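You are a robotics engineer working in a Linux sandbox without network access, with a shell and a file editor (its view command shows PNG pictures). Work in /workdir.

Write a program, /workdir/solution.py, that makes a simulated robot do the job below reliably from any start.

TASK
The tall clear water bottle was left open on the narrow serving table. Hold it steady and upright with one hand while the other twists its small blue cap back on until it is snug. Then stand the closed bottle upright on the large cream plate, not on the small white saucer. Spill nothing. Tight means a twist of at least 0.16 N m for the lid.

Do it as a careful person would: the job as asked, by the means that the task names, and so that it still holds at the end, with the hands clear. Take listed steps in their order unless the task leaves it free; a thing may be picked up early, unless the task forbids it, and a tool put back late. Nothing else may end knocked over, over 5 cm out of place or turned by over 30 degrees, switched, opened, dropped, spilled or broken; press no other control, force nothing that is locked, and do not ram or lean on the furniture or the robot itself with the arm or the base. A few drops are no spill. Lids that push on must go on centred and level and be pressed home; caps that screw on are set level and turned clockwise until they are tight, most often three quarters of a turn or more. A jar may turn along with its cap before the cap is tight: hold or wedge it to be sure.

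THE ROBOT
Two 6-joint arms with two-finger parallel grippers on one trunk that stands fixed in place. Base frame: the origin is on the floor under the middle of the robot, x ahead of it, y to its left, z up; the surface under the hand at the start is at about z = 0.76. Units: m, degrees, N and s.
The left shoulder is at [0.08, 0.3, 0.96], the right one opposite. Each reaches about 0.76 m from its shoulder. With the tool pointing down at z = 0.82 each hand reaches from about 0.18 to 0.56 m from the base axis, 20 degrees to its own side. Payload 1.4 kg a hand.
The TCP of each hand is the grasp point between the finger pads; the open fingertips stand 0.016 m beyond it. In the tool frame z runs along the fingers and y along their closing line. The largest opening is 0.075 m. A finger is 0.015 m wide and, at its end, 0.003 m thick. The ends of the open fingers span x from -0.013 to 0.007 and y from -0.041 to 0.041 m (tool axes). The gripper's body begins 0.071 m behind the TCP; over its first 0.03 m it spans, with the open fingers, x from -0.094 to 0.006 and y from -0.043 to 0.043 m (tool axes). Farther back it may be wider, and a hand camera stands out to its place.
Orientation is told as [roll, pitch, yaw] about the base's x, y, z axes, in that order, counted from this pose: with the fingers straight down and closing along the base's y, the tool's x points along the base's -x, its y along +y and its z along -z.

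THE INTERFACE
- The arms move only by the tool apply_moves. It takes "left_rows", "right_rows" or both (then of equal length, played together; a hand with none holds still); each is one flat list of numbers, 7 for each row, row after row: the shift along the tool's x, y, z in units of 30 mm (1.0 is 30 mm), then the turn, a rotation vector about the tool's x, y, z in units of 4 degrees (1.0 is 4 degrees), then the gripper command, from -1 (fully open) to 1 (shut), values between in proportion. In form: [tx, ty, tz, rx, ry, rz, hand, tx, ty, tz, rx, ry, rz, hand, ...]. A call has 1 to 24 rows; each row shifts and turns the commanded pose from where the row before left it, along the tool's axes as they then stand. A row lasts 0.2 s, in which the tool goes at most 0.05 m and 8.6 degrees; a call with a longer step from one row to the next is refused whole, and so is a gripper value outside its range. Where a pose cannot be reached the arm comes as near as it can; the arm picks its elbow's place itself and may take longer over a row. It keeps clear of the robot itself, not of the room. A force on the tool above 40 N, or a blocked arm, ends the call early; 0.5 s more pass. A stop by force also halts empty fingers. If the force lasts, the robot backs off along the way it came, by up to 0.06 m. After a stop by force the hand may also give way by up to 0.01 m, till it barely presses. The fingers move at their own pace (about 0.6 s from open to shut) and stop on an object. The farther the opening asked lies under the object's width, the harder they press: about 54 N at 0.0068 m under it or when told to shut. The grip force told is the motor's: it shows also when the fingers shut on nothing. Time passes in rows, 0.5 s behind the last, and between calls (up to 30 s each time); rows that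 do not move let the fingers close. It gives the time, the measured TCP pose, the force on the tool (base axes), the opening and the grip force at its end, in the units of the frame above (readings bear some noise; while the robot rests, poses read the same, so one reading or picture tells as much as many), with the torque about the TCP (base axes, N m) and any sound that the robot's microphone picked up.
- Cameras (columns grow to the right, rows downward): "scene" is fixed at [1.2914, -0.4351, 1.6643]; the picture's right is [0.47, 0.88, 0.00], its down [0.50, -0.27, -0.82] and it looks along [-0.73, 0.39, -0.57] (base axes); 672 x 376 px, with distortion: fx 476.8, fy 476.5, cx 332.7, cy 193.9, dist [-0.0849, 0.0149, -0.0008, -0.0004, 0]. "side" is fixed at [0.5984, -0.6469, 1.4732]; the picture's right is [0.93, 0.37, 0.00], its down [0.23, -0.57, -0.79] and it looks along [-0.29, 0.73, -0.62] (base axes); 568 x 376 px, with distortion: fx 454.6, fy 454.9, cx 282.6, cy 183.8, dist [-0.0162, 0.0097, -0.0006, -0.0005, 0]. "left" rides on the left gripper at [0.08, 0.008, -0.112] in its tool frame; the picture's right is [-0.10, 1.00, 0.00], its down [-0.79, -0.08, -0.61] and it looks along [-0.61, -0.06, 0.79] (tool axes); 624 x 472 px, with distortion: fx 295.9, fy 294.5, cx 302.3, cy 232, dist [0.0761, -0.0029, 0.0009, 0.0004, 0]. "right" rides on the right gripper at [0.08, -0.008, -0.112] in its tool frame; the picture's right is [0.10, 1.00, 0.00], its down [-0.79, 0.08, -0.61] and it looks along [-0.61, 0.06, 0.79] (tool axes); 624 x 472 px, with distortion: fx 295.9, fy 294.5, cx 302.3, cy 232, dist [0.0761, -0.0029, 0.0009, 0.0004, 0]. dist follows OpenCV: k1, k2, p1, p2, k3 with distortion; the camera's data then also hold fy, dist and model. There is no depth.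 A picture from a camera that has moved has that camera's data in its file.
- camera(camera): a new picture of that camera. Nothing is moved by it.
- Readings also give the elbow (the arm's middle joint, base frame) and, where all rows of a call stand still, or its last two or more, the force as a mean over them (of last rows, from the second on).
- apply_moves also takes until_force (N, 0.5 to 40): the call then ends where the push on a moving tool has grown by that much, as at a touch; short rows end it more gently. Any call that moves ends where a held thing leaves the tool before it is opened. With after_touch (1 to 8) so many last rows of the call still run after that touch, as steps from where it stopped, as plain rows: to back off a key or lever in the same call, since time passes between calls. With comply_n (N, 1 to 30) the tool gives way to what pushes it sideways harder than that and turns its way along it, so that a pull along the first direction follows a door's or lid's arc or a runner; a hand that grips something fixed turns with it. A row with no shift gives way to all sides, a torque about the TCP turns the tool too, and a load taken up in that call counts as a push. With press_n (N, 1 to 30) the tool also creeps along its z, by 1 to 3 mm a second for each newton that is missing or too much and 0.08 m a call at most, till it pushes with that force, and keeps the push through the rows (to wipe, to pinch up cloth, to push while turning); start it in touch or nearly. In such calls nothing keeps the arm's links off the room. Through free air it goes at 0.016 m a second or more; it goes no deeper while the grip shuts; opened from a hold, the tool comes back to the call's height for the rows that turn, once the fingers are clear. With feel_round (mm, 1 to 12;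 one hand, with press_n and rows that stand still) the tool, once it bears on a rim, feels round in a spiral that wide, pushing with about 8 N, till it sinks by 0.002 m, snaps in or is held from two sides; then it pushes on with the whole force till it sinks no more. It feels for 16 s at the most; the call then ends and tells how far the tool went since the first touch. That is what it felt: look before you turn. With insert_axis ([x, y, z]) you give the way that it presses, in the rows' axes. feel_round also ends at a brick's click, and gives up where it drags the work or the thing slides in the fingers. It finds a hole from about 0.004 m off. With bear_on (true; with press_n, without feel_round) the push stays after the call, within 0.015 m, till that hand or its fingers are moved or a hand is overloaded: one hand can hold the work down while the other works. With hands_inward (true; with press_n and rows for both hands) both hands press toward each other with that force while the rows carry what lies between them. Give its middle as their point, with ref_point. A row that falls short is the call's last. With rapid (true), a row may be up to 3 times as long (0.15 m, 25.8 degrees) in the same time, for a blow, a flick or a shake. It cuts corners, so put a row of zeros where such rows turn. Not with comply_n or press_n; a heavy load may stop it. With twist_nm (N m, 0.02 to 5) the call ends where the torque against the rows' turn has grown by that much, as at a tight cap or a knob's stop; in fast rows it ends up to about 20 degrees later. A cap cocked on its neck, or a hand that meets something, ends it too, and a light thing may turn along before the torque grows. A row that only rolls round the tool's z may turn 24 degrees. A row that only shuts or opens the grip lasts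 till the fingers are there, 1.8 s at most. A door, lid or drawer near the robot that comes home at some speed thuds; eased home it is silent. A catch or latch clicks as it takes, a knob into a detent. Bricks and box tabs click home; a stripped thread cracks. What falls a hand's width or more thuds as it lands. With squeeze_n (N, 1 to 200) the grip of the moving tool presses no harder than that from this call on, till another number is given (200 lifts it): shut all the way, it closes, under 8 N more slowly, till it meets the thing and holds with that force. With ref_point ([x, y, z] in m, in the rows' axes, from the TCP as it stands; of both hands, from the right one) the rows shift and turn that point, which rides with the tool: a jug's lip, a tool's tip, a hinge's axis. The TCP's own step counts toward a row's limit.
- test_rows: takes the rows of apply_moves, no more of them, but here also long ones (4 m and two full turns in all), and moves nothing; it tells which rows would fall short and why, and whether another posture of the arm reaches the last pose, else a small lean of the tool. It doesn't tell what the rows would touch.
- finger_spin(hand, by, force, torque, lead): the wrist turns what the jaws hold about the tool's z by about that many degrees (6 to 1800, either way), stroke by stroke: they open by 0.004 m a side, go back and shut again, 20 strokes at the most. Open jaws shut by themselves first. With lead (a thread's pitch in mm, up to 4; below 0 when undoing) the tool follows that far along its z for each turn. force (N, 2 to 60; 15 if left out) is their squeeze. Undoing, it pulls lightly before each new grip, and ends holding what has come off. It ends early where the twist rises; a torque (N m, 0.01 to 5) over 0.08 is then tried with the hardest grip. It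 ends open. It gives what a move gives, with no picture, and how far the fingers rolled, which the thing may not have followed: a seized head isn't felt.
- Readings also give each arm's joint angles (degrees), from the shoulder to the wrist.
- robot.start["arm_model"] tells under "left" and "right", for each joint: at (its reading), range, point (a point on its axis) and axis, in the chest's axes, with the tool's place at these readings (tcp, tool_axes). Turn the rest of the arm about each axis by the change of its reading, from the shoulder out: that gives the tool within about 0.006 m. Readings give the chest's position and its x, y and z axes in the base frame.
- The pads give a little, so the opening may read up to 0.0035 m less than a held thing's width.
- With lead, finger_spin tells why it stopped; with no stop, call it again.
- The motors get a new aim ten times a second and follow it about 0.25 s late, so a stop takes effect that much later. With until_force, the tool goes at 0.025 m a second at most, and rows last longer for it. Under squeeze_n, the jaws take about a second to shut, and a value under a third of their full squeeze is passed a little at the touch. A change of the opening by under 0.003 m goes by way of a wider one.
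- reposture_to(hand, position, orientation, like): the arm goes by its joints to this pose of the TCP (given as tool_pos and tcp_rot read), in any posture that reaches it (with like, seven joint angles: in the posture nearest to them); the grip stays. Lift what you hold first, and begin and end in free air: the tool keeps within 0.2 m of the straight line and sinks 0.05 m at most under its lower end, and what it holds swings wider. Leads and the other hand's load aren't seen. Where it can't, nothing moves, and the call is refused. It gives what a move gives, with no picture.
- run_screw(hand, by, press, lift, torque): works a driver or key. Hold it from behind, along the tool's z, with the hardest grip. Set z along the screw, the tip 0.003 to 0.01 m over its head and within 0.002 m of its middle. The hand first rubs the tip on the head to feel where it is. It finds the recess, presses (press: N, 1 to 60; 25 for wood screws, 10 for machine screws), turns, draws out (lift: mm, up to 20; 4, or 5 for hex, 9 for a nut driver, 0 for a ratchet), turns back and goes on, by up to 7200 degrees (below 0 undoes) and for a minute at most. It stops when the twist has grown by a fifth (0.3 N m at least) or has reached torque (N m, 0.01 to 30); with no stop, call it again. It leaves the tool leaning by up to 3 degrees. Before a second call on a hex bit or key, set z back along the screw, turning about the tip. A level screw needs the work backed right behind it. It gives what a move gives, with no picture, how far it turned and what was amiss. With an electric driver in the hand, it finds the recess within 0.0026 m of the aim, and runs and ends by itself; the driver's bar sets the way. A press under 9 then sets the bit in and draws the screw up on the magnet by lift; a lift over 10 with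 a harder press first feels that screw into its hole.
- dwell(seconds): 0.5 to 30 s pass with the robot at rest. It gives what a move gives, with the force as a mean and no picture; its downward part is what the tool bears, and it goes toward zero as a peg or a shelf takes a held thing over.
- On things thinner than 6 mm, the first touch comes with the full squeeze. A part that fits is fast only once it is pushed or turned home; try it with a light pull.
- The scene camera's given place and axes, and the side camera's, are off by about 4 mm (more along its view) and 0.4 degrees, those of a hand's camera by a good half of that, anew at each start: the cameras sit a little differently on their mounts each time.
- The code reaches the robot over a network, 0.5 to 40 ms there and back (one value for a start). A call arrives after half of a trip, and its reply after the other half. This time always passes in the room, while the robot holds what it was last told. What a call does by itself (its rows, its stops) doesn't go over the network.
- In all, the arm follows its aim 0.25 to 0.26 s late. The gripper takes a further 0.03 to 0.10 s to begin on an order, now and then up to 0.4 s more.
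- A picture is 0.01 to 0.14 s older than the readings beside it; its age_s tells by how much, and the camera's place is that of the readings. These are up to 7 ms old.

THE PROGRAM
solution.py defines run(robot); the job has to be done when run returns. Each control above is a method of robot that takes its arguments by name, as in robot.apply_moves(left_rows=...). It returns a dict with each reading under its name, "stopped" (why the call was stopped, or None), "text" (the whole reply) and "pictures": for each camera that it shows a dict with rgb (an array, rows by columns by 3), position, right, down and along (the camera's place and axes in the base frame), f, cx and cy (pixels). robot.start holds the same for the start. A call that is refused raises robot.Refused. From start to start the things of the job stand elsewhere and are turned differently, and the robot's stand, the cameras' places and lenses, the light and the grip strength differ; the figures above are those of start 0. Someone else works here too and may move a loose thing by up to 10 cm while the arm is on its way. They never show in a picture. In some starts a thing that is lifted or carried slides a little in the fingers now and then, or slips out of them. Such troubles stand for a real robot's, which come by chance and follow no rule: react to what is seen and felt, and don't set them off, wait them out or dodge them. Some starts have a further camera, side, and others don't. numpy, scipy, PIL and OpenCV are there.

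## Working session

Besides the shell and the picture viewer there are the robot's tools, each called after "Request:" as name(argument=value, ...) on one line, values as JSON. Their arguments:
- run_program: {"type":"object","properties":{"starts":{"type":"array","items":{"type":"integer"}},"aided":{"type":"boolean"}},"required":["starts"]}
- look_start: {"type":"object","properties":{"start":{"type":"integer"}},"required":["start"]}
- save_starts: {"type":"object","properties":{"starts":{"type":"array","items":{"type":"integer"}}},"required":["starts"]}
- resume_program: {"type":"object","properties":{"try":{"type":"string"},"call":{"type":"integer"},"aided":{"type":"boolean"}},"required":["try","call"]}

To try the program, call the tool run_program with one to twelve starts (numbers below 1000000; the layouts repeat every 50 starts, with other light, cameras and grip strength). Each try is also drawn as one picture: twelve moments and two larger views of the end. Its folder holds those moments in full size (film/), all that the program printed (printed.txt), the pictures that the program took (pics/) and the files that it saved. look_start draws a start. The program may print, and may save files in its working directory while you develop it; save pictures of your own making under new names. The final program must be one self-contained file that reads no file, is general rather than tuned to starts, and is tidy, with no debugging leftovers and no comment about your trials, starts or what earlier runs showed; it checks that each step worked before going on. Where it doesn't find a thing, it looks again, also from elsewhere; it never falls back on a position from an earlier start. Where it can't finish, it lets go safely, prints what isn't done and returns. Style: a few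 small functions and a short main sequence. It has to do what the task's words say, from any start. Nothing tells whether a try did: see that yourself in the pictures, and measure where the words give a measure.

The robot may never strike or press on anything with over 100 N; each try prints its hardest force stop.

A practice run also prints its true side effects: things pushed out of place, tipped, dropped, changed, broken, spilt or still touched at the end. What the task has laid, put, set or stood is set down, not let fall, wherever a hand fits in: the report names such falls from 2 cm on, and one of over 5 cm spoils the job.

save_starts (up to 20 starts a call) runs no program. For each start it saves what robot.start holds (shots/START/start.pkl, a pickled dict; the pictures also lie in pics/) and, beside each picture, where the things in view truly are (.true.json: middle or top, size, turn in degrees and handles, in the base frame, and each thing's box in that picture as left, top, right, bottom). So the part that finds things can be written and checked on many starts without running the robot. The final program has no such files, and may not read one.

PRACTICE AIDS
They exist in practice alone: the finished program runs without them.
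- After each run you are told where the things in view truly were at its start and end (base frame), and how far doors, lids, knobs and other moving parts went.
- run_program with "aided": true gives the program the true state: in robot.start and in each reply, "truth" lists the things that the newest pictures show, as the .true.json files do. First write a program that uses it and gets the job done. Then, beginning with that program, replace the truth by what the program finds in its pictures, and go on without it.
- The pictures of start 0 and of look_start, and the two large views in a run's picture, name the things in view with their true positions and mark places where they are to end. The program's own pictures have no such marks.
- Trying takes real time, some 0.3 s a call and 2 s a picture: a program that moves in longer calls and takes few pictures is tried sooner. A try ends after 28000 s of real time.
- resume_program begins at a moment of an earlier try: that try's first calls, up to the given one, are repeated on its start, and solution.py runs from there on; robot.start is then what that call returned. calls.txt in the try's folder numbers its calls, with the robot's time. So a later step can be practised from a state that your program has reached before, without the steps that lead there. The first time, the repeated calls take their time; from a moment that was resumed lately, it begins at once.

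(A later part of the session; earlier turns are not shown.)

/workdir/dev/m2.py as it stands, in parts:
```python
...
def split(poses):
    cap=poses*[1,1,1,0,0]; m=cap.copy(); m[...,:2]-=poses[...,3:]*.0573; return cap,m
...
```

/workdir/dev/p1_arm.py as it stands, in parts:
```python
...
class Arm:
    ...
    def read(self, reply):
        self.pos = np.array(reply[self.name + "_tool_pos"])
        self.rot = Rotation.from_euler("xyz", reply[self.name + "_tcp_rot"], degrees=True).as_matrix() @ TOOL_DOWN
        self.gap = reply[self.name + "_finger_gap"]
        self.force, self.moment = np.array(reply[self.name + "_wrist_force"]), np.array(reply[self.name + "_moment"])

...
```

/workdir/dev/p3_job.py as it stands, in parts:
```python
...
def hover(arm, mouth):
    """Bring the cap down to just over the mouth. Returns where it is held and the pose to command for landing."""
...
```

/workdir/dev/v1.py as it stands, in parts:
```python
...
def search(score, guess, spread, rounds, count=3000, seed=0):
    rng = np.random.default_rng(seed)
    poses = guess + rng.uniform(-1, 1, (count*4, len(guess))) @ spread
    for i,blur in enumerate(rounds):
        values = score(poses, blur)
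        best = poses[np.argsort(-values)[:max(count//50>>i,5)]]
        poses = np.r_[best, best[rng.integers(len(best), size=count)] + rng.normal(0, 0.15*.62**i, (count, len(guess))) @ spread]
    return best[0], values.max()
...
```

```bash
cd /workdir/dev; cat p3_job.py
```

```text
# ---------------------------------------------------------------- finding

STATIONS = [("right", 45, 62), ("right", 10, 70), ("right", -25, 72), ("left", -45, 60), ("left", 0, 72),
            ("left", 45, 84), ("left", 90, 84), ("left", 20, 62), ("left", -25, 84),
            ("right", -45, 62), ("right", -10, 60), ("right", 25, 84)]


def park(arm, yaw=None, pitch=70):
    """Raise the hand above everything and draw it in; there its reading shows what it is commanded to."""
    if arm.aim[2] < 1.02:
        arm.move(arm.aim + 0.03 * UP, arm.aim_rot, speed=0.08)
        arm.move(at_height(arm.aim, 1.05), facing(yaw_of(arm.aim_rot), min(65, pitch_of(arm.aim_rot) + 25)))
    yaw = {"left": 0, "right": -20}[arm.name] if yaw is None else yaw
    arm.move(arm.polar(0.25, yaw, 1.08), facing(yaw, pitch), speed=0.24)
    if np.linalg.norm(arm.aim - arm.pos) > 0.009 or np.linalg.norm(angles(arm.aim_rot @ arm.rot.T)) > 2:
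        note('RESYNC',arm.name,mm(arm.aim-arm.pos),show=True) #D
        arm.aim, arm.aim_rot = arm.pos, arm.rot
        arm.move(arm.goal)


def survey(arms, things):
    """Look over the table with the given arms, from one station after another, until the things are found."""
    views = fixed_views(arms[0].robot)
    stations = [(arm, yaw, pitch) for name, yaw, pitch in STATIONS for arm in arms if arm.name == name]
    for count, (arm, yaw, pitch) in enumerate(stations, 1):
        park(arm, yaw, pitch)
        views.append(arm.look())
        if count >= 2 * len(arms) + 1:
            places = [locate(views, thing) for thing in things]
            if all(place is not None for place in places):
                for arm in arms:
                    park(arm)
                return places
    raise Trouble("not everything was found on the table")


def table_spots(bottle, cap, plate):
    """Free places that must be on the table, since they lie between things that stand on it."""
    shares = np.linspace(0, 1, 16)
    ends = [plate + 0.06 * heading(yaw) for yaw in range(0, 360, 45)]
    spots = [(1 - a) * (bottle + b * (cap - bottle)) + a * end for a in shares for b in shares[:12:2] for end in ends]
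    return [spot for spot in np.unique(np.round(spots, 2), axis=0) if apart(spot, plate) > 0.16]


def best_spot(spots, cost, allowed=lambda spot: True):
    spot = next((spot for spot in sorted(spots, key=cost) if allowed(spot)), None)
    if spot is None:
        raise Trouble("no free place is within reach")
    return spot


# ---------------------------------------------------------------- the bottle

GRIP_HEIGHT, GRIP_PITCH, STAND_OFF = 0.093, 17, 0.11
BOTTLE_HEIGHT, BOTTLE_WEIGHT, PLATE_FLOOR = 0.213, 4.4, TABLE + 0.007


def side_yaw(arm, foot, back):
    """The heading for holding a bottle at this place with room before the trunk to come from so far back, or None."""
    grip = at_height(foot, TABLE + GRIP_HEIGHT)
    for offset in (0, 15, -15, 30, -30, 45, -45, 60, -60):
        yaw = arm.bearing(foot) + offset
        way, rot = heading(yaw), facing(yaw, GRIP_PITCH)
        heel = grip - (back + 0.12) * way
        if apart(heel, arm.base) > 0.19 and (heel[0] > 0.215 or abs(heel[1]) > 0.3) and all(
                arm.reaches(p, rot) for p in (grip + 0.05 * UP + 0.015 * way, grip - back * way, grip - back * way + 0.04 * UP)):
            return yaw
    return None


def side_grip(pose, yaw, back):
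    """The tool pose that is square to the bottle and so far short of holding it."""
    tilt = Rotation.align_vectors(axis_of(pose), UP)[0].as_matrix()
    return pose[:3] + tilt @ (GRIP_HEIGHT * UP - back * heading(yaw)), tilt @ facing(yaw, GRIP_PITCH)


def holds_bottle(arm):
    """Whether the fingers are on the bottle's body, about where they first gripped it."""
    return arm.grip > 0 and 0.057 < arm.gap < 0.068 and arm.grip_height < arm.first_height + 0.02


def take_bottle(arm, foot):
    """Close in on the bottle from the side, steering by the hand's camera, and grip it."""
    yaw = side_yaw(arm, foot, STAND_OFF)
    if yaw is None:
        raise Trouble("the bottle is out of reach")
    away = -STAND_OFF * heading(yaw)
    arm.fingers(-1)
    arm.move(at_height(foot + 1.3 * away, 1.02), facing(yaw, 55))
    seen = locate([arm.look()] + fixed_views(arm.robot), bottle_from_afar, near=foot)
    note('hover',arm.name,seen if seen is None else mm(seen-foot),SPY.tr()) #D
    if seen is not None and apart(seen, foot) > 0.045:
        raise Trouble("the bottle has been moved")
    arm.reach(at_height(foot + 1.15 * away, TABLE + GRIP_HEIGHT + 0.035), facing(yaw, GRIP_PITCH + 5))
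    pose, score = fit(arm.look(), bottle_close, np.r_[foot, 0, 0], 0.05, 0.05, 0.045, 7, count=5000)
    note('first',score,mm(pose[:3]-foot),np.degrees(pose[3:]).round(1),SPY.tr()) #D
    for back in (0.085, 0.055, 0.055, 0.055):
        if score < 0.5:
            break
        arm.reach(*side_grip(pose, yaw, back), speed=0.08)
        before, (pose, score) = pose, fit(arm.look(), bottle_close, pose, 0.015, 0.02, 0.015, 4)
        note('close',score,mm(pose[:3]-foot),np.degrees(pose[3:]).round(1),SPY.tr()) #D
        if back < 0.06 and score >= 0.5 and abs((pose - before)[:3] @ heading(yaw + 90)) < 0.002:
            arm.reach(*side_grip(pose, yaw, 0.03), speed=0.05)
            arm.reach(*side_grip(pose, yaw, 0), speed=0.05)
            note('before',SPY.tr()) #D
            arm.fingers(1, squeeze_n=40)
            arm.first_height = arm.grip_height = arm.pos[2] - TABLE
            note('grip',arm.gap*1e3,mm(arm.pos),SPY.tr()) #D
            if holds_bottle(arm):
                return
            break
    let_go(arm)
    raise Trouble("the bottle was not gripped")


def let_go(arm):
    """Stand the bottle if it hangs, open the hand and draw it back."""
    if arm.load:
        set_down(arm)
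    arm.fingers(-1)
    arm.move(arm.aim - 0.075 * heading(yaw_of(arm.aim_rot)) + 0.005 * UP, arm.aim_rot, speed=0.06)


def watch_grip(arm):
    """See by its label whether the bottle has slid down in the fingers, and note how high it is held now."""
    if arm.gap < 0.057:
        return
    axis, slid = arm.rot @ facing(0, GRIP_PITCH)[2], arm.grip_height - arm.first_height
    guess = np.r_[arm.pos - (GRIP_HEIGHT + slid + 0.019) * axis, axis[:2] / axis[2]]
    pose, score = fit(arm.look(), bottle_close, guess, 0.006, 0.014, 0.027, 5, count=1200)
    seen = (arm.pos - pose[:3]) @ axis_of(pose) - GRIP_HEIGHT
    note('watch',score,m1(seen),m1(slid),'true',m1(arm.pos[2]-arm.first_height-(truth('b')[2]-.1065)),show=bool(score<.5 or seen>slid+.008)) #D
    if score > 0.45 and seen > slid + 0.008:
        arm.grip_height = arm.first_height + seen


def carry(arm, spot, onto_plate=False):
    """Bring the held bottle to hang low over a spot, in short steps, watching the grip after each."""
    yaw = side_yaw(arm, spot, 0.075)
    if yaw is None:
        raise Trouble("the place for the bottle is out of reach")
    rot, weight, stop = turn((yaw - yaw_of(arm.goal_rot)) * UP) @ arm.goal_rot, BOTTLE_WEIGHT, None
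    for _ in range(40):
        height, gap = TABLE + arm.grip_height + (0.04 if onto_plate else 0.025), arm.gap
        length, degrees, along = arm.arc(at_height(arm.goal, height), arm.goal_rot, at_height(spot, height), rot)
        hanging = arm.load and arm.goal[2] > height - 0.001
        if hanging and length < 0.001:
            return
        share = 1 / np.ceil(max(length / 0.045, degrees / 12)) if hanging else 0
        stop = arm.bear([along(0), along(share)] if stop else [along(share)], weight)
        note('carry',round(share,2),weight,mm(arm.pos-arm.goal),'lag',mm(arm.aim-arm.pos),arm.gap*1e3,SPY.tr()) #D
        if arm.pos[2] > height + 0.022 or arm.gap < gap - 0.004:
            catch_slip(arm, *along(share / 2), on_rim=onto_plate and 0.04 < apart(arm.pos, spot) < 0.14)
        elif not stop:
            weight = np.clip(weight + 40 * (height - 0.005 - arm.pos[2]), 3.8, 5.8)
            watch_grip(arm)
    raise Trouble("the bottle did not get to its place")


def spot_on_plate(arm, plate):
    """The place nearest to the plate's middle at which the arm can stand the bottle."""
    spots = [plate] + [plate + radius * heading(yaw) for radius in (0.012, 0.025) for yaw in range(0, 360, 45)]
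    return best_spot(spots, lambda spot: apart(spot, plate), lambda spot: side_yaw(arm, spot, 0.075) is not None)


def catch_slip(arm, pos, rot, on_rim):
    """The bottle has slid down and stands near a pose. Give it up for a new grip, unless it is safer to keep hold."""
    arm.slips += 1
    if arm.gap < 0.018:
        arm.bear([(arm.pos + 0.02 * UP, arm.rot)], 0)
    else:
        unload(arm, at_height(pos, arm.pos[2] - 0.005), rot)
    arm.grip_height = arm.pos[2] - TABLE
    note('SLID',mm(arm.grip_height-arm.first_height),arm.gap*1e3,SPY.tr(),show=True) #D
    if arm.gap < 0.018 or (arm.slips < 5 and not on_rim and side_yaw(arm, pos, STAND_OFF) is not None):
        raise Trouble("the bottle slipped in the hand")


def unload(arm, pos, rot):
    """Go down to a pose, and lower still until the bottle stands and no longer pulls the hand down."""
    for _ in range(4):
        if not arm.bear([(pos, rot)], 0) and arm.pos[2] > pos[2]:
            return
        pos = at_height(pos, min(pos[2], arm.pos[2] - 0.005))


def set_down(arm, level=TABLE):
    """Stand the bottle on what is under it."""
    unload(arm, at_height(arm.goal, level + arm.grip_height - 0.003), arm.goal_rot)
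    arm.grip_height = arm.pos[2] - level
    note('set down',mm(arm.pos-arm.goal),mm(arm.grip_height-arm.first_height),arm.gap*1e3,SPY.tr()) #D


# ---------------------------------------------------------------- the cap

PINCH, FINGERTIP = np.array([-0.002, 0, 0.010]), np.array([0.007, 0, 0.016])
SEAT_DEPTH, TIGHT, OVER_BOTTLE = 0.0065, 0.42, 1.03


def steepest(arm, points, flattest=42):
    """The steepest pitch at which the hand reaches all these points."""
    return next((pitch for pitch in range(90, flattest, -4)
                 if all(arm.reaches(point, facing(arm.bearing(point), pitch), 2) for point in points)), flattest)


def pinch(foot, rot, clearance):
    """Where the tool is when its pads are beside a cap and its tips so far above the cap's lower rim."""
    return at_height(foot - rot @ PINCH, foot[2] + clearance - (rot @ FINGERTIP)[2])


def holds_cap(arm):
    return arm.grip > 0 and 0.026 < arm.gap < 0.036


def find_cap(arm, guess, sideways, up):
    pose, score = fit(arm.look(), cap_lying, np.r_[guess, 0, 0], sideways, sideways, up, 6, count=int(1500 + 70000 * sideways))
    note('cap',score,mm(pose[:3]-guess),np.degrees(pose[3:]).round(1),round(pitch_of(arm.rot)),SPY.tr()) #D
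    if score < 0.6:
        raise Trouble("the cap is not where it was seen")
    return pose[:3]


def take_cap(arm, place, most_pitch, slack):
    """Come down on the cap, if it lies within the slack of its place, steering by the hand's camera; pinch and lift it."""
    way = heading(yaw := arm.bearing(place))
    above = place + 0.13 * UP - 0.04 * way
    arm.fingers(-1)
    arm.move(above, facing(yaw, min(most_pitch + 12, steepest(arm, [above]))))
    foot = find_cap(arm, place, 0.08, 0.04)
    if apart(foot, place) > slack:
        raise Trouble("the cap has been moved")
    arm.pitch = min(most_pitch, steepest(arm, [foot + 0.015 * (UP + way), foot + 0.06 * UP]))
    note('cap hover',arm.pitch) #D
    rot = facing(arm.bearing(foot), arm.pitch)
    arm.move(pinch(foot, rot, 0.055) - 0.015 * way, rot, speed=0.1)
    foot = find_cap(arm, foot, 0.03, 0.035)
    for clearance, window in ((0.025, 0.012), (0.016, 0.006)):
        arm.reach(pinch(foot, rot, clearance), speed=0.1)
        foot = find_cap(arm, foot, window, window)
    arm.reach(pinch(foot, rot, 0.003), speed=0.04)
    arm.glide(arm.aim - 0.006 * UP, arm.aim_rot, speed=0.02)
    note('cap low',mm(arm.pos-pinch(foot, rot, 0)),SPY.tr()) #D
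    arm.picked_at = arm.aim, arm.aim_rot
    arm.fingers(1, squeeze_n=20)
    note('cap grip',arm.gap*1e3,SPY.tr()) #D
    arm.move(arm.goal + 0.04 * UP, speed=0.06)
    if not holds_cap(arm):
        raise Trouble("the cap was not gripped")


def put_cap_back(arm):
    """Lay the held cap down where it was picked up."""
    pos, rot = arm.picked_at
    arm.move(at_height(pos, OVER_BOTTLE), rot)
    arm.reach(pos + 0.04 * UP)
    arm.move(pos, speed=0.03)
    arm.fingers(-1)


def find_cap_in_hand(arm, view):
    """The middle of the held cap's lower rim, in the tool's axes."""
    guess = arm.pos - pinch(np.zeros(3), arm.rot, 0.004)
    pose, score = fit(view, cap_held, np.r_[guess, 0, 0], 0.004, 0.006, 0.007)
    note('in hand',score,m1(pose[:3]-guess),SPY.tr()) #D
    if score < 0.4 or not holds_cap(arm):
        raise Trouble("the cap slipped in the hand")
    return arm.rot.T @ (pose[:3] - arm.pos)


def find_mouth(view, thing, guess, sideways, up):
    pose, score = fit(view, thing, np.r_[guess, 0, 0], sideways, sideways, up, count=int(600 + 100000 * sideways))
    note(thing.__name__,score,m1(pose[:3]-guess)) #D
    if score < 0.5:
        raise Trouble("the bottle's neck is not where it should be")
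    return pose[:3]


def hover(arm, mouth):
    """Bring the cap down to just over the mouth. Returns where it is held and the pose to command for landing."""
    for window, height in ((0.03, 0.028), (0.012, 0.014), (0.006, None)):
        view = arm.look()
        held, mouth = find_cap_in_hand(arm, view), find_mouth(view, neck_open, mouth, window, 0.7 * window)
        if height:
            arm.reach(mouth - arm.goal_rot @ held + height * UP, speed=0.06)
    return held, arm.aim + mouth - arm.pos - arm.rot @ held


def land(arm, aim, rim):
    """Come down at a place until the cap is borne, always from the same side so that friction errs alike.
    Returns the height to aim at the next time."""
    top, stalls = aim + 0.012 * UP, 0
    corners = [arm.aim, at_height(arm.aim, top[2]), top + 0.01 * heading(arm.bearing(aim) + 135), top, aim]
    arm.play([(pos, arm.aim_rot) for a, b in zip(corners, corners[1:]) for pos in np.linspace(a, b, 4)[1:]])
    for _ in range(11):
        height = arm.pos[2]
        arm.glide(arm.aim - 0.004 * UP, arm.aim_rot, speed=0.025)
        stalls = stalls + 1 if height - arm.pos[2] < 0.0015 else 0
        if stalls >= (1 if arm.pos[2] < rim + 0.002 else 2):  # above the known rim, a single stall may be friction
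            return arm.aim[2] + 0.004 * (stalls + 1)
    raise Trouble("the cap was lowered and met nothing")


def next_offset(misses):
    """Given the seen offsets (ahead, aside) from the mouth at which the cap stayed on the rim, the likeliest one to fit."""
    grid = np.mgrid[-4:4.1:0.25, -3:3.1:0.25].reshape(2, -1).T / 1000

    def fits(offsets):
        return np.exp(-(np.linalg.norm(grid[:, None] - offsets, axis=2) / 0.0011) ** 4)

    odds = (4 + (((grid - [0.0005, 0]) / [0.0012, 0.0007]) ** 2).sum(1)) ** -3 * np.prod(1 - 0.9 * fits(misses), axis=1)
    return grid[np.argmax(fits(grid) @ odds)]


def seat_cap(arm, mouth):
    """Set the cap down on the mouth again and again, mending its place, until it sinks in. Returns the mouth."""
    held, aim = hover(arm, mouth)
    axes = turn(yaw_of(arm.goal_rot) * UP)[:, :2]
    aim, rim, misses = aim + axes @ [0.002, 0.001] + 0.004 * UP, 0, []
    while len(misses) < 30 and holds_cap(arm):
        height = land(arm, aim, rim)
        cap = arm.pos + arm.rot @ held
        if arm.pos[2] < rim - 0.004:
            note('SEATED after',len(misses),'want',m1(want),SPY.tr(),show=True) #D
            return find_mouth(arm.look(), neck_capped, cap + SEAT_DEPTH * UP, 0.004, 0.004)
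        pose, score = fit(arm.look(), cap_on_rim, np.r_[cap, 0, 0], 0.004, 0.006, 0.007, 9, count=1500)
        note('rest',score,'off',fmt(np.degrees(pose[3:])@axes[:2],1),'true',m1((truth('c')-truth('b'))@axes),'moved',m1(pose[:3]-cap),SPY.tr()) #D
        if score < 0.45:
            raise Trouble("the cap is not seen on the mouth")
        held, rim = arm.rot.T @ (pose[:3] - arm.pos), arm.pos[2]
        misses.append(np.degrees(pose[3:]) / 1000 @ axes[:2])
        aim = at_height(aim + axes @ np.clip(next_offset(misses) - misses[-1], -0.007, 0.007), height)
        want=next_offset(misses) #D
    raise Trouble("the cap did not go onto the neck")


def stroke_ends(arm, mouth, pitch, other_yaw):
    """The headings from and to which the hand can turn the cap, with the elbow well bent and clear of the other hand."""
    ends, least, most = [], other_yaw + min(60, 2 * (90 - pitch)), other_yaw + 115
    for step in (5, -5):
        yaw = middle = arm.bearing(mouth)
        while abs(yaw - middle) < 70 and (yaw < most if step > 0 else yaw > least) and arm.reaches(
                pinch(mouth, rot := facing(yaw + step, pitch), -0.008), rot, [3, 3, 8, 3, 3, 3]):
            yaw += step
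        ends.append(yaw)
    return ends


def swing(arm, centre, degrees, sink=0.0, **options):
    """Turn the hand about the upright line through a point."""
    shares = np.linspace(0, 1, int(abs(degrees) / 6.5) + 2)[1:]
    return arm.play([(centre + turn(s * degrees * UP) @ (arm.aim - centre) - s * sink * UP, turn(s * degrees * UP) @ arm.aim_rot)
                     for s in shares], **options)


def stroke(arm, mouth, end):
    """Turn the held cap clockwise up to a heading and let go of it. Returns the angle and the twist that stopped it."""
    begin = yaw_of(arm.rot)
    resisted = swing(arm, mouth, min(end - yaw_of(arm.aim_rot), 0), 0.002, twist_nm=0.22)
    ms=[arm.moment[2]] #D
    for _ in range(12 if resisted else 0):
        if arm.moment[2] < TIGHT and yaw_of(arm.aim_rot) > end - 5:
            swing(arm, mouth, -2)
            ms.append(arm.moment[2]) #D
    result = begin - yaw_of(arm.rot), arm.moment[2] if resisted else 0.0
    note('stroke',bool(resisted),result[0],fmt(ms,2),arm.gap*1e3,SPY.tr(),show=bool(result[1]>=TIGHT)) #D
    arm.glide(arm.pos, arm.rot)
    arm.fingers(-0.4)
    return result


def regrip(arm, mouth, yaw, pitch):
    """Turn the open hand back to a heading, centre it on the cap and pinch. Returns the mouth."""
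    arm.glide(pinch(mouth, rot := facing(yaw_of(arm.rot), pitch), -0.003), rot, speed=0.06)
    swing(arm, mouth, yaw - yaw_of(rot))
    rot = facing(yaw, pitch)
    for window in (0.018, 0.014, 0.008, 0.008):
        mouth = find_mouth(arm.look(), neck_capped, mouth, window, window)
        if np.linalg.norm(pinch(mouth, rot, -0.005) - arm.pos) < 0.002:
            break
        arm.reach(pinch(mouth, rot, -0.005), rot, speed=0.04)
    arm.fingers(1, squeeze_n=35)
    if not holds_cap(arm):
        raise Trouble("the cap was not gripped again")
    return arm.pos - pinch(np.zeros(3), arm.rot, -0.005)


# ---------------------------------------------------------------- the job

class Job:
    """The steps of the job, and what is known of its state."""

    def __init__(self, robot):
        self.robot, self.left, self.right = robot, Arm(robot, "left"), Arm(robot, "right")
        self.cap = self.plate = self.spots = self.mouth = self.stood = None
        self.turned, self.cap_tried, self.tight, self.done = 0.0, False, False, False

    def next_step(self):
        if self.stood is not None:
            return self.check_plate
        if not holds_bottle(self.left):
            return self.hold_bottle
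        if self.tight:
            return self.stand_on_plate
        if self.mouth is not None:
            return self.tighten_cap
        return self.put_cap_on if holds_cap(self.right) else self.fetch_cap

    def work_spot(self, bottle, allowed=lambda spot: True):
        """The place for the bottle at which the right hand turns best and still has room to pick up the cap."""
        left, right = self.left, self.right

        def room(spot):
            return (spot - right.base) @ heading(right.bearing(self.cap) + 90)

        def cost(spot):
            return (max(apart(spot, right.base), 0.36) + 0.1 * abs(apart(spot, left.base) - 0.5)
                    + 3 * max(0.14 - room(spot), 0) + 0.04 * (spot is not bottle))

        handy = [spot for spot in self.spots if 0.37 < apart(spot, left.base) < 0.64]
        return best_spot(handy + [bottle], cost, lambda spot: room(spot) > 0.1 and allowed(spot)
                         and (spot is bottle or side_yaw(left, spot, STAND_OFF) is not None))

    def look_round(self):
        """Find the things that the job still needs. Returns the bottle's place."""
        arms = [self.right, self.left]
        for arm in arms:
            park(arm)
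        if self.mouth is not None or holds_cap(self.right):
            bottle, self.plate = survey(arms, [bottle_from_afar, plate_lying])
        else:
            bottle, self.cap, self.plate = survey(arms, [bottle_from_afar, cap_lying, plate_lying])
            self.spots = table_spots(bottle, self.cap, self.plate)
        note('survey',mm((bottle-truth('b'))[:2]),mm((self.cap-truth('c'))[:2]),mm((self.plate-truth('p'))[:2])) #D
        return bottle

    def hold_bottle(self):
        """Get the bottle into the left hand; the right hand first passes it along if it stands out of reach."""
        left, right = self.left, self.right
        if left.grip > 0:
            bottle = at_height(left.goal, TABLE)
            if self.tight and apart(bottle, self.plate) < 0.04:
                return self.release()
            let_go(left)
        else:
            bottle = self.look_round()
        if side_yaw(left, bottle, STAND_OFF) is None and not holds_cap(right):
            spot = self.work_spot(bottle, lambda spot: spot is not bottle and side_yaw(right, spot, 0.075) is not None)
            take_bottle(right, bottle)
            try:
                carry(right, spot + at_height(right.goal - bottle, 0))
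            finally:
                let_go(right)
            park(right)
            bottle = spot
        take_bottle(left, bottle)

    def fetch_cap(self):
        """Bring the bottle to where it is out of the right hand's way and pick up the cap."""
        left, right, bottle = self.left, self.right, at_height(self.left.goal, TABLE)
        if self.cap_tried:
            self.cap = survey([right], [cap_lying])[0]
        spot = self.work_spot(bottle)
        if apart(spot, bottle) > 0.015:
            carry(left, spot)
            return set_down(left)
        slack, self.cap_tried = 0.08 if self.cap_tried else 0.04, True
        take_cap(right, self.cap, steepest(right, [at_height(bottle + 0.015 * heading(right.bearing(bottle)), OVER_BOTTLE)]), slack)

    def put_cap_on(self):
        """Lift the cap straight up, bring it across to the bottle and seat it."""
        right, mouth = self.right, at_height(self.left.pos, TABLE + BOTTLE_HEIGHT)
        above = at_height(right.aim, OVER_BOTTLE)
        right.move(above, facing(right.bearing(above), min(right.pitch, steepest(right, [above], 26))))
        rot = facing(right.bearing(mouth), right.pitch)
        right.reach(at_height(mouth - rot @ PINCH, OVER_BOTTLE), rot)
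        self.mouth, self.turned = seat_cap(right, mouth), 0.0

    def tighten_cap(self):
        """Turn the seated cap stroke by stroke until the wrist feels that it is tight."""
        right, left_yaw = self.right, yaw_of(self.left.rot)
        ends = {pitch: stroke_ends(right, self.mouth, pitch, left_yaw) for pitch in range(90, 41, -6)}
        pitch = max(ends, key=lambda pitch: min(ends[pitch][0] - ends[pitch][1], 110) * (90 + pitch))
        note('ranges',pitch,np.round(ends[pitch]),left_yaw) #D
        if holds_cap(right):
            self.turned += stroke(right, self.mouth, stroke_ends(right, self.mouth, right.pitch, left_yaw)[1])[0]
        else:
            rot = facing(right.bearing(self.mouth), pitch)
            right.reach(pinch(self.mouth, rot, 0.04), rot)
            self.mouth = find_mouth(right.look(), neck_capped, self.mouth, 0.02, 0.015)
        while self.turned < 720:
            self.mouth = regrip(right, self.mouth, ends[pitch][0], pitch)
            angle, twist = stroke(right, self.mouth, ends[pitch][1])
            self.turned += max(angle, 10)
            if twist >= TIGHT and self.turned > 170:
                print(f"The cap is tight after {self.turned:.0f} degrees, with {twist:.2f} N m at the wrist.")
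                self.tight = True
                return park(right)
        raise Trouble("the cap does not get tight")

    def stand_on_plate(self):
        """Carry the bottle until it is seen to hang over the middle of the plate, and set it down."""
        left = self.left
        for _ in range(4):
            plate = locate(fixed_views(self.robot), plate_lying, self.plate, hidden=0.4)
            note('plate',plate if plate is None else mm((plate-truth('p'))[:2]),mm((truth('b')-truth('p'))[:2]),SPY.tr()) #D
            self.plate = self.plate if plate is None else plate
            spot = spot_on_plate(left, self.plate)
            if apart(left.goal, spot) < 0.015:
                break
            carry(left, spot, onto_plate=True)
        set_down(left, PLATE_FLOOR)
        self.release()

    def release(self):
        """Let go of the bottle on the plate and see that it stays standing."""
        left = self.left
        height = PLATE_FLOOR + left.first_height
        foot = at_height(left.pos, height - GRIP_HEIGHT)
        let_go(left)
        left.move(at_height(left.goal, height + 0.01))
        pose, score = fit(left.look(), bottle_close, np.r_[foot, 0, 0], 0.025, 0.025, 0.025, 7, count=4000)
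        note('end',score,np.degrees(pose[3:]).round(1),mm((truth('b')-truth('p'))[:2]),SPY.tr(),show=True) #D
        if score < 0.5:
            raise Trouble("the bottle is not seen standing on the plate")
        self.stood = at_height(pose, TABLE)

    def check_plate(self):
        """With the hands clear, see that the plate is still under the bottle."""
        park(self.left)
        plate = locate(fixed_views(self.robot), plate_lying, self.plate, hidden=0.4)
        self.plate = survey([self.left], [plate_lying])[0] if plate is None else plate
        bottle, self.stood = self.stood, None
        note('check',plate is None,mm((self.plate-truth('p'))[:2]),mm((bottle-truth('b'))[:2]),mm((bottle-self.plate)[:2]),show=True) #D
        if apart(bottle, self.plate) > 0.06:
            raise Trouble("the plate is not under the bottle")
        self.done = True

    def back_off(self):
        """After a step has failed, put down a bottle that still hangs and bring the right hand clear."""
        left, right = self.left, self.right
        if left.load:
            let_go(left)
            park(left)
        if self.mouth is not None and not self.tight:
            right.fingers(-0.4)
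        if holds_cap(right):
            right.move(right.aim + 0.03 * UP, right.aim_rot, speed=0.06)
        else:
            park(right)

    def leave(self):
        """Let go of whatever is still held and bring both hands clear."""
        if self.left.grip > 0:
            let_go(self.left)
        park(self.left)
        if holds_cap(self.right):
            put_cap_back(self.right)
        park(self.right)


def attempt(step):
    """Run a step and tell whether it worked."""
    try:
        step()
    except Exception as trouble:
        print("Trouble:", trouble)
        if not isinstance(trouble,Trouble): traceback.print_exc(file=sys.stdout) #D
        note('TROUBLE',trouble,SPY.tr()) #D
        return False
    return True


def run(robot):
    job, troubles = Job(robot), 0
    for _ in range(60):
        if not attempt(job.next_step()):
            troubles += 1
            attempt(job.back_off)
        if job.done or troubles == 16:
            break
    attempt(job.leave)
    fixed_views(robot);note('time',SPY.last['time'],show=True) #D
    if job.done:
        print("Done: the closed bottle stands on the plate.")
    else:
        print("Not done: standing the bottle on the plate" + ("." if job.tight else ", and tightening its cap."))
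```

```bash
cd /workdir/dev; cat p2_see.py
```

```text
# ---------------------------------------------------------------- seeing
# A pose is (x, y, z, lean_x, lean_y): the foot of a round thing and the slant of its axis.
# Pixels and picture directions are complex numbers, column + 1j * row.

class View:
    """A picture, with the means to score how well the outlines of round things lie on its edges."""

    def __init__(self, picture, doubt=0.025):
        self.lens, self.doubt = picture, doubt
        self.origin = np.array(picture["position"], float)
        self.axes = np.array([picture[key] for key in ("right", "down", "along")], float)
        rgb = picture["rgb"].astype(np.float32)
        log, root = np.log(rgb + 15), np.sqrt(rgb + 5) / 3
        self.layers = {"light": log.mean(2), "blue": log[..., 2] - log[..., 0], "tint": root[..., 2] - root[..., 0]}

    def table_poses(self):
        """Upright poses on the table within the arms' range, about three pixels apart."""
        lens = self.lens
        rows, columns = np.mgrid[0:lens["rgb"].shape[0]:3, 0:lens["rgb"].shape[1]:3].reshape(2, -1)
        rays = np.c_[(columns - lens["cx"]) / lens["f"], (rows - lens["cy"]) / lens["fy"], np.ones(len(rows))] @ self.axes
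        rays = rays[rays[:, 2] < -0.1]
        feet = self.origin + rays * (TABLE - self.origin[2]) / rays[:, 2:]
        feet = feet[(feet[:, 0] > -0.1) & (np.hypot(feet[:, 0], abs(feet[:, 1]) - 0.3) < 0.85)][:30000]
        return np.c_[feet, np.zeros((len(feet), 2))]

    def lathe(self, poses, radius, height, angle):
        """Pixels of points on round things; angle 0 faces the camera and rising angles run anticlockwise."""
        foot, axis = poses[:, :3] - self.origin, axis_of(poses)
        side = unit(np.cross(foot, axis))
        frame = np.float32(np.stack([foot, axis, np.cross(side, axis), side]) @ self.axes.T).transpose(0, 2, 1)[..., None]
        radius, height, angle = np.float32(radius), np.float32(height), np.float32(np.radians(angle))
        x, y, depth = frame[0] + height * frame[1] + radius * np.cos(angle) * frame[2] + radius * np.sin(angle) * frame[3]
        x, y, lens = x / np.maximum(depth, 1e-3), y / np.maximum(depth, 1e-3), self.lens
        square = np.minimum(x * x + y * y, 2)
        bend = 1 + square * (float(lens["dist"][0]) + square * float(lens["dist"][1]))
        return x * bend * float(lens["f"]) + float(lens["cx"]) + 1j * (y * bend * float(lens["fy"]) + float(lens["cy"]))

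    def flanks(self, poses, low, high, count=6):
        """Pixels of the two silhouette lines of a cone, given by (radius, height) at its ends."""
        radius, height = np.linspace(low, high, count).T
        away = self.origin - poses[:, None, :3]
        taper = (high[0] - low[0]) / (high[1] - low[1])
        cosine = (radius + taper * (away[..., 2] - height)) / np.hypot(away[..., 0], away[..., 1])
        angle = np.degrees(np.arccos(np.clip(cosine, -0.9, 0.9)))
        return self.lathe(poses, radius, height, angle), self.lathe(poses, radius, height, -angle)[:, ::-1]

    def mean(self, pixels, layer):
        return sample(self.layers[layer], pixels).mean(1)

    @lru_cache(16)
    def edges(self, layer, blur, power, faint):
        image = cv2.GaussianBlur(self.layers[layer], (0, 0), 0.8)
        slope = (cv2.Sobel(image, -1, 1, 0) + 1j * cv2.Sobel(image, -1, 0, 1)) / 8
        field = (slope / np.hypot(abs(slope), faint)) ** power
        return cv2.GaussianBlur(np.dstack([field.real, field.imag]), (0, 0), blur)

    def match(self, curves, layer, blur, signed=True, faint=0.04):
        """-1..1 for each curve: how far the layer has an edge along it (if signed: rising to its left)."""
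        power, step = 1 if signed else 2, np.diff(curves)
        field = sample(self.edges(layer, blur, power, faint), curves[:, 1:] - step / 2)
        normal = (-1j * step / (abs(step) + 1e-9)) ** power
        return (field[..., 0] * normal.real + field[..., 1] * normal.imag).mean(1)


def sample(image, pixels):
    return cv2.remap(image, np.float32(pixels.real), np.float32(pixels.imag), cv2.INTER_LINEAR)


def axis_of(pose):
    return unit(np.concatenate([pose[..., 3:5], np.ones_like(pose[..., :1])], -1))


NEAR_ARC = np.linspace(-65, 65, 8)
BODY = [((0.0304, 0.01), (0.0304, 0.058)), ((0.0315, 0.062), (0.0315, 0.13)), ((0.029, 0.14), (0.014, 0.18))]


def bottle_outline(view, poses, blur):
    return np.mean([view.match(line, "light", blur, signed=False) for cone in BODY for line in view.flanks(poses, *cone)], 0)


def bottle_from_afar(view, poses, blur):
    """The bottle's outline, with a pale label that has a blue lower border."""
    low, high = (view.lathe(poses, 0.0315, height, NEAR_ARC) for height in (0.059, 0.1085))
    sides = sum(view.match(line, "light", blur) for line in view.flanks(poses, (0.0315, 0.07), (0.0315, 0.108), 4))
    label = sides - view.match(high, "light", blur) + view.match(low, "blue", blur)
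    below, pale, above = (view.mean(view.lathe(poses, radius, height, NEAR_ARC[2:6]), "light")
                          for radius, height in ((0.03, 0.035), (0.0315, 0.092), (0.022, 0.16)))
    return (0.6 * bottle_outline(view, poses, blur) + 0.1 * label) * np.clip(0.7 + 2 * (pale - np.minimum(below, above)), 0.7, 1)


def bottle_close(view, poses, blur):
    """The bottle's outline and its label: a blue border, low at the back and high in front, and a blue line on top."""
    def border(height, blur):
        arc = view.lathe(poses, 0.0315, height, NEAR_ARC)
        return view.match(arc, "light", blur) - view.match(arc, "blue", blur)

    foot = view.match(view.lathe(poses, 0.0315, 0.061, NEAR_ARC), "blue", blur)
    inner = np.minimum(0.8 * border(0.064, blur).clip(0) + 1.2 * border(0.0775, max(blur, 2)).clip(0), 1.6)
    return 0.55 * bottle_outline(view, poses, blur) + 0.09 * (1.5 * foot + inner - border(0.108, blur))


def cap_lying(view, poses, blur):
    """A blue disc: the near half of its lower rim and the far half of its upper one."""
    angle = np.r_[np.linspace(-90, 90, 9), np.linspace(90, 270, 9), -90]
    outline = view.lathe(poses, 0.0155, np.r_[[0] * 9, [0.013] * 9, 0], angle)
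    inside = view.mean(view.lathe(poses, 0.008, 0.008, np.arange(0, 360, 60)), "blue")
    return view.match(outline, "blue", blur, faint=0.08) * np.clip(0.7 + inside, 0, 1)


def drum(view, poses, blur, radius, low, high):
    """The near lower rim and the sides of a blue cylinder."""
    angle = np.r_[[-85] * 4, np.linspace(-75, 75, 13), [85] * 4]
    height = np.interp(range(len(angle)), [0, 3, 17, 20], [high, low, low, high])
    return view.match(view.lathe(poses, radius, height, angle), "tint", blur, faint=0.15)


def cap_held(view, poses, blur):
    return drum(view, poses, blur, 0.0155, 0, 0.009)


def neck_open(view, poses, blur):
    """The blue ring round the bottle's neck; the pose is that of the mouth above it."""
    inner = view.lathe(poses, 0.0144, -0.0123, np.linspace(-100, 100, 17))
    return (drum(view, poses, blur, 0.0157, -0.0159, -0.0123) - view.match(inner, "tint", blur, faint=0.15)) / 2


def neck_capped(view, poses, blur):
    """The ring and the cap above it; the pose is that of the mouth."""
    return drum(view, poses, blur, 0.0157, -0.0159, 0.003)


def cap_on_rim(view, poses, blur):
    """The cap level with the mouth. In place of a slant the pose holds the cap's offset from the mouth, 1 mm a degree."""
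    cap, offset = poses * [1, 1, 1, 0, 0], np.degrees(poses[:, 3:]) / 1000 @ np.eye(2, 5)
    return 0.4 * cap_held(view, cap, blur) + 0.6 * neck_open(view, cap - offset, blur)


def plate_lying(view, poses, blur):
    """A pale disc of the large plate's size."""
    return view.match(view.lathe(poses, 0.099, 0.02, np.linspace(0, 360, 33)), "light", blur, faint=0.08)


CLUTTER = {bottle_from_afar: 0.48, cap_lying: 0.66, plate_lying: 0.6}


def fit(view, thing, guess, sideways, along, up=0.0, lean=0.0, count=2000):
    """The best pose of a thing within the given distances (m) and lean (degrees) of a guess, and its score."""
    ahead = unit((guess[:3] - view.origin) * [1, 1, 0])
    across, lean = np.cross(UP, ahead), np.radians(lean)
    spread = np.zeros((5, 5))
    spread[:3, :3], spread[3:, 3:] = [sideways * across, along * ahead, up * UP], lean * np.eye(2)
    random = np.random.default_rng(0)
    steps = random.uniform(-1, 1, (4 * count, 5))
    for stage, blur in enumerate((3, 2, 2, 1, 1, 1, 0.5, 0.5, 0.5)):
        scores = thing(view, guess + steps @ spread, blur)
        best = steps[np.argsort(-scores)[:max(count // 40 >> stage, 4)]]
        shape = np.r_[0.12 * 0.6 ** stage * np.eye(5), (best - best.mean(0)) / np.sqrt(4 * len(best))]
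        steps = random.permutation(np.resize(best, (count, 5))) + random.normal(size=(count, len(shape))) @ shape
        steps = np.r_[best, steps.clip(-1.3, 1.3)]
    return guess + best[0] @ spread, float(scores.max())


@lru_cache(48)
def sightings(view, thing, most=3):
    """The likeliest places of a thing on the table in one view, as (foot, score)."""
    poses, found = view.table_poses(), []
    scores = thing(view, poses, 2) if len(poses) else []
    while len(poses) and len(found) < most:
        peak = poses[np.argmax(scores)]
        size = np.linalg.norm(peak[:3] - view.origin)
        pose, score = fit(view, thing, peak, 0.01 * size, 0.03 * size, 0.4 * view.doubt, 100 * view.doubt, count=200)
        found.append((pose[:3], score))
        others = np.linalg.norm(poses - peak, axis=1) > 0.05
        poses, scores = poses[others], scores[others]
    return found


def locate(views, thing, near=None, hidden=0.0):
    """The place on the table that the views agree on best for a thing of which a share may be hidden, or None."""
    floor = CLUTTER[thing] * (1 - hidden)
    seen = [(foot, (score - floor) ** 2, view) for view in views for foot, score in sightings(view, thing)
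            if score > floor and (near is None or apart(foot, near) < 0.17)]
    groups = [[max(close, key=lambda sight: sight[1]) for view in views
               if (close := [sight for sight in seen if sight[2] is view and apart(sight[0], foot) < 0.06])]
              for foot, _, _ in seen]
    best = max(groups, key=lambda group: sum(vote for _, vote, _ in group), default=[])
    if sum(vote for _, vote, _ in best) < 0.03:
        return None
    weights = [vote / view.doubt ** 2 for _, vote, view in best]
    return at_height(np.average([foot for foot, _, _ in best], 0, weights), TABLE)


def fixed_views(robot):
    return [View(robot.camera(camera=name)["pictures"][name], doubt=0.012)
            for name in ("scene", "side") if name in robot.start["pictures"]]
```

```bash
cd /workdir; ls runs | tail -30; d=$(ls -d runs/*060*499* 2>/dev/null | head -1); echo $d; cat $d/notes.txt | cut -c1-220 | head -80; cat dev/dbg.py
```

```text
058_start1614
058_start1719
058_start1822
058_start1927
058_start2033
058_start2141
059_start1101
059_start428
059_start429
059_start430
059_start431
059_start432
059_start434
059_start435
059_start436
059_start437
059_start438
059_start439
060_start1101
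060_start206
060_start440
060_start442
060_start443
060_start444
060_start445
060_start447
060_start448
060_start463
060_start478
060_start499
runs/060_start499
[20 p6] survey [3,-3] [4,4] [1,11]
[25 p9] hover right [-6,22,0] B[524,-267,866]t0 C[630,-229,766]t0y-90
[30 p10] first 0.83 [-1,4,52] [-6.600,-0.200] B[524,-267,866]t0 C[630,-229,766]t0y-90
[34 p11] close 0.84 [-9,7,48] [-5.300,-1.000] B[524,-267,866]t0 C[630,-229,766]t0y-90
[38 p12] close 0.86 [-3,7,46] [-6.900,-0.500] B[524,-267,866]t0 C[630,-229,766]t0y-90
[43 p12] before B[524,-267,866]t0 C[630,-229,766]t0y-90
[44 p12] grip 61.3 [512,-264,897] B[524,-267,867]t0 C[630,-229,766]t0y-90
[45 p12] carry 0 4.4 [2,0,-7] lag [10,1,38] 61.3 B[525,-267,881]t1 C[630,-229,766]t0y-90
[46 p13] watch 0.63 6.9 0.0 true 3.2
[47 p13] carry 0.2 4.49 [1,-1,1] lag [11,3,31] 61.3 B[530,-236,889]t0 C[630,-229,766]t0y-90
[48 p14] watch 0.64 7.6 0.0 true 3.5
[49 p14] TEXT bear ['stopped in row 6 (right hand): the arm was blocked; the comm']
[49 p14] carry 0.25 4.25 [-8,-3,-23] lag [0,0,0] 61.7 B[520,-204,868]t5 C[630,-229,766]t0y-90
[50 p14] TEXT bear ['stopped in row 11 (right hand): the arm was blocked; the com']
[50 p14] carry 0.33 4.25 [-1,0,-11] lag [0,0,0] 61.5 B[527,-165,878]t2 C[630,-229,766]t0y-90
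[51 p14] carry 0.5 4.25 [11,3,29] lag [-0,1,2] 61.5 B[539,-127,914]t6 C[630,-229,766]t0y-90
[53 p14] TEXT bear ['stopped in row 5 (right hand): the arm was blocked; the comm']
[54 p14] SLID 3 61.5 B[529,-146,867]t1 C[630,-229,766]t0y-90
[56 p14] TROUBLE the bottle slipped in the hand B[531,-146,866]t0 C[630,-229,766]t0y-90
[59 p14] RESYNC right [4,1,4]
[76 p21] survey [-1,13] [11,-2] [1,11]
[81 p24] hover left [-1,-1,0] B[531,-146,866]t0 C[630,-229,766]t0y-90
[86 p25] first 0.85 [-12,-26,35] [-3.900,4.900] B[531,-146,866]t0 C[630,-229,766]t0y-90
[90 p26] close 0.85 [-15,-25,32] [-4.100,5.000] B[531,-146,866]t0 C[630,-229,766]t0y-90
[94 p27] close 0.86 [-16,-22,30] [-2.800,3.500] B[531,-146,866]t0 C[630,-229,766]t0y-90
[100 p27] before B[537,-149,867]t0 C[630,-229,766]t0y-90
[101 p27] grip 63.4 [511,-149,884] B[535,-153,867]t3 C[630,-229,766]t0y-90
[102 p27] carry 0 4.4 [-5,0,-19] lag [14,-9,59] 63.4 B[527,-154,870]t4 C[630,-229,766]t0y-90
[103 p28] watch 0.74 3.7 0.0 true 2.9
[104 p28] carry 0.5 4.94 [-6,-1,-20] lag [16,-9,64] 63.4 B[535,-133,868]t4 C[630,-229,766]t0y-90
[105 p29] watch 0.78 3.7 0.0 true 3.6
[106 p29] carry 1.0 5.54 [-2,-5,-13] lag [14,-5,61] 63.4 B[548,-113,876]t2 C[630,-229,766]t0y-90
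[107 p30] watch 0.8 3.9 0.0 true 2.9
[108 p30] set down [-6,-2,3] -0 63.4 B[545,-109,868]t4 C[630,-229,766]t0y-90
[111 p31] cap 0.97 [19,11,28] [-7.800,-1.500] 66 B[546,-109,868]t4 C[630,-229,766]t0y-90
[111 p31] cap hover 54
[113 p32] cap 0.97 [-14,1,-14] [-6.300,-1.400] 54 B[546,-110,868]t4 C[630,-229,766]t0y-90
[117 p33] cap 0.96 [-3,2,3] [-6.900,-2.000] 54 B[546,-110,868]t4 C[630,-229,766]t0y-90
[122 p34] cap 0.95 [-1,-1,1] [-7.800,-0.000] 54 B[546,-110,868]t4 C[630,-229,766]t0y-90
[127 p34] cap low [-0,-0,1] B[546,-110,868]t4 C[630,-229,766]t0y-90
[128 p34] cap grip 30.4 B[546,-110,868]t4 C[630,-229,767]t0y-90
[133 p35] in hand 0.92 [-5.5,-1.7,0.4] B[546,-110,868]t4 C[515,-122,997]t4y-76
[133 p35] neck_open 0.41 [-30.3,-21.1,19.5]
[133 p35] TROUBLE the bottle's neck is not where it should be B[546,-110,868]t4 C[515,-122,997]t4y-76
[139 p36] in hand 0.92 [-4.7,-1.0,-1.5] B[547,-110,868]t4 C[516,-121,994]t6y-76
[139 p36] neck_open 0.4 [-30.3,-21.1,19.9]
[139 p36] TROUBLE the bottle's neck is not where it should be B[547,-110,868]t4 C[516,-121,994]t6y-76
[145 p37] in hand 0.93 [-4.6,-0.9,-1.5] B[547,-110,868]t4 C[515,-120,994]t6y-76
[145 p37] neck_open 0.41 [-29.4,-21.1,19.0]
[145 p37] TROUBLE the bottle's neck is not where it should be B[547,-110,868]t4 C[515,-120,994]t6y-76
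[151 p38] in hand 0.93 [-4.8,-0.8,-1.3] B[547,-110,868]t4 C[515,-120,995]t6y-76
[151 p38] neck_open 0.4 [-28.5,-20.8,18.4]
[151 p38] TROUBLE the bottle's neck is not where it should be B[547,-110,868]t4 C[515,-120,995]t6y-76
[157 p39] in hand 0.92 [-5.0,-1.0,-1.3] B[547,-110,868]t3 C[516,-120,995]t6y-76
[157 p39] neck_open 0.42 [-29.1,-21.1,19.1]
[157 p39] TROUBLE the bottle's neck is not where it should be B[547,-110,868]t3 C[516,-120,995]t6y-76
[164 p40] in hand 0.93 [-4.5,-0.8,-1.4] B[547,-110,868]t3 C[516,-120,994]t5y-76
[164 p40] neck_open 0.42 [-29.1,-21.1,18.3]
[164 p40] TROUBLE the bottle's neck is not where it should be B[547,-110,868]t3 C[516,-120,994]t5y-76
[171 p41] in hand 0.9 [-1.4,0.6,-6.5] B[547,-110,868]t3 C[517,-120,988]t7y-76
[171 p41] neck_open 0.44 [-29.6,-20.7,18.7]
[171 p41] TROUBLE the bottle's neck is not where it should be B[547,-110,868]t3 C[517,-120,988]t7y-76
[178 p42] in hand 0.9 [-1.7,0.6,-9.1] B[547,-110,868]t3 C[517,-119,985]t4y-75
[178 p42] neck_open 0.43 [-28.7,-20.9,17.5]
[178 p42] TROUBLE the bottle's neck is not where it should be B[547,-110,868]t3 C[517,-119,985]t4y-75
[185 p43] in hand 0.9 [-1.9,0.4,-9.1] B[547,-110,868]t3 C[516,-120,986]t3y-75
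[185 p43] neck_open 0.42 [-29.7,-21.5,18.0]
[185 p43] TROUBLE the bottle's neck is not where it should be B[547,-110,868]t3 C[516,-120,986]t3y-75
[192 p44] in hand 0.9 [-1.7,0.3,-9.1] B[547,-110,868]t3 C[515,-120,987]t4y-75
[192 p44] neck_open 0.42 [-28.7,-21.5,18.0]
[192 p44] TROUBLE the bottle's neck is not where it should be B[547,-110,868]t3 C[515,-120,987]t4y-75
[199 p45] in hand 0.9 [-1.4,0.6,-9.1] B[547,-110,868]t3 C[514,-120,987]t4y-75
[199 p45] neck_open 0.39 [16.4,9.7,27.3]
[199 p45] TROUBLE the bottle's neck is not where it should be B[547,-110,868]t3 C[514,-120,987]t4y-75
[205 p46] in hand 0.89 [-2.3,0.1,-9.1] B[548,-110,868]t3 C[516,-119,986]t4y-75
[205 p46] neck_open 0.41 [-28.9,-21.3,18.5]
[205 p46] TROUBLE the bottle's neck is not where it should be B[548,-110,868]t3 C[516,-119,986]t4y-75
[211 p47] in hand 0.89 [-2.2,0.2,-9.1] B[548,-110,868]t3 C[516,-119,987]t4y-75
[211 p47] neck_open 0.41 [-28.6,-21.0,18.6]
[211 p47] TROUBLE the bottle's neck is not where it should be B[548,-110,868]t3 C[516,-119,987]t4y-75


# ======== development wrapper (not part of the final program)
import pickle, sys, traceback
def fmt(v,n=3): return np.array2string(np.asarray(v,float),precision=n,suppress_small=True,floatmode='fixed',separator=',',max_line_width=200).replace(' ','')
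SPY=None
class Spy:
    def __init__(s,robot):
        s.robot=robot; s.start=robot.start; s.Refused=robot.Refused; s.log=[]; s.T={}; s.last=robot.start; s.n=0; s.calls=[]
        s.take(robot.start)
    def take(s,r):
        for t in r.get('truth') or []: s.T[t['name']]=t
    def who(s):
        f=sys._getframe(2);n=[]
        while f and len(n)<8:
            n.append(f.f_code.co_name);f=f.f_back
        return [x for x in n if x not in('look','play','glide','move','reach','fingers','call','<listcomp>','<genexpr>','<lambda>','fixed_views')][0]
    def __getattr__(s,name):
        def call(*a,**k):
            r=getattr(s.robot,name)(*a,**k); s.take(r); s.n+=1; who=s.who()
            if name=='camera':
                r2=dict(r);r2['reply']={x:y for x,y in s.last.items() if x not in('pictures','arm_model')};r2['T']=dict(s.T);r2['n']=s.n
                s.log.append((who,k['camera'],r2))
            else:
                s.last=r; s.calls.append((s.n,who,name,k,{x:y for x,y in r.items() if x not in('pictures','text')}))
                t=[l for l in r['text'].split('\n') if not l.startswith(('left','right','chest','time','head','stops so','stopped in'))]
                t+=[l[:40] for l in r['text'].split('\n') if 'out of reach' in l]
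                if r['stopped'] and 'torque grew' not in r['stopped']: t.append(r['stopped'][:70])
                if t: note('TEXT',who,[x[:60] for x in t],show=True)
            return r
        return call
    def tr(s):
        return ' '.join(f"{k}{mm(s.T[n]['centre'])}t{s.T[n].get('tilt')}"+(f"y{s.T[n].get('yaw'):.0f}" if k=='C' else '') for k,n in(('B','water bottle'),('C','lid')) if n in s.T)
LOGF=open('notes.txt','w',buffering=1)
def note(*a,show=False):
  for f in [LOGF]+[sys.stdout]*show:
    print(f"[{SPY.n} p{len(SPY.log)-1}]",*[fmt(x) if isinstance(x,np.ndarray) else (round(float(x),2) if isinstance(x,(float,np.floating)) else x) for x in a],file=f)
def truth(name): return np.array(SPY.T.get({'b':'water bottle','c':'lid','p':'side plate'}[name],{'centre':[0,0,0]})['centre'])
def mm(v): return fmt(np.asarray(v)*1e3,0).replace('.','')
def m1(v): return fmt(np.asarray(v)*1e3,1)
real_run=run
def run(robot):
    global SPY
    SPY=Spy(robot)
    try: real_run(SPY)
    except Exception: traceback.print_exc(file=sys.stdout)
    finally:
        pickle.dump(SPY.log,open('log.pkl','wb')); pickle.dump((SPY.calls,{k:v for k,v in robot.start.items() if k!='pictures'}),open('calls.pkl','wb'))
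```

```bash
cd /workdir; cat > dev/t61.py <<'EOF'
import re,glob,numpy as np,sys
rows=[]
for d in sorted(glob.glob('runs/0[45]*_start*')+glob.glob('runs/06*_start*')):
    try: L=open(d+'/notes.txt').read().split('\n')
    except: continue
    i=next((i for i,l in enumerate(L) if '] in hand' in l),None)
    if i is None or 'C[' not in L[i]: continue
    v=lambda s:np.array([float(x) for x in s.split(',')])
    B=v(re.search(r'B\[(.*?)\]',L[i]).group(1));C=v(re.search(r'C\[(.*?)\]',L[i]).group(1))
    if 'neck_open' not in L[i+1]: continue
    m=re.search(r'neck_open (\S+) \[(.*?)\]',L[i+1]); sc=float(m.group(1)); off=v(m.group(2))
    j=max(k for k in range(i) if 'cap hover' in L[k])
    caps=[re.search(r'\] cap (\S+) \[(.*?)\] \[(.*?)\] (\d+)',l) for l in L[j-1:i]]
    caps=[c for c in caps if c]
    offs=np.cumsum([v(c.group(2)) for c in caps],0)
    pitch=int(L[j].split()[-1])
    k=max(k for k in range(i) if '] close' in L[k])
    bo=v(re.search(r'close \S+ \[(.*?)\]',L[k]).group(1))
    rows.append((d[5:],int(d.split('start')[1])%50,pitch,sc,off,C-B,offs[0],offs[-1],bo,B))
import pickle;pickle.dump(rows,open('dev/hover.pkl','wb'))
print(len(rows))
seen={}
for r in rows: seen.setdefault(r[1],[]).append(r)
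for l in sorted(seen):
    for r in seen[l][-2:]:
        print(f'{r[0]:14s} L{r[1]:2d} p{r[2]} {r[3]:.2f} neck{r[4].round()} C-B{(r[5]-[0,0,106.5]).round()} cap1 {r[6]} capN {r[7]} left {r[8]}')
EOF
timeout 100 python3 dev/t61.py
```

```text
Traceback (most recent call last):
  File "/workdir/dev/t61.py", line 16, in <module>
    pitch=int(L[j].split()[-1])
ValueError: invalid literal for int() with base 10: 'C[630,-293,766]t0y-90'
```

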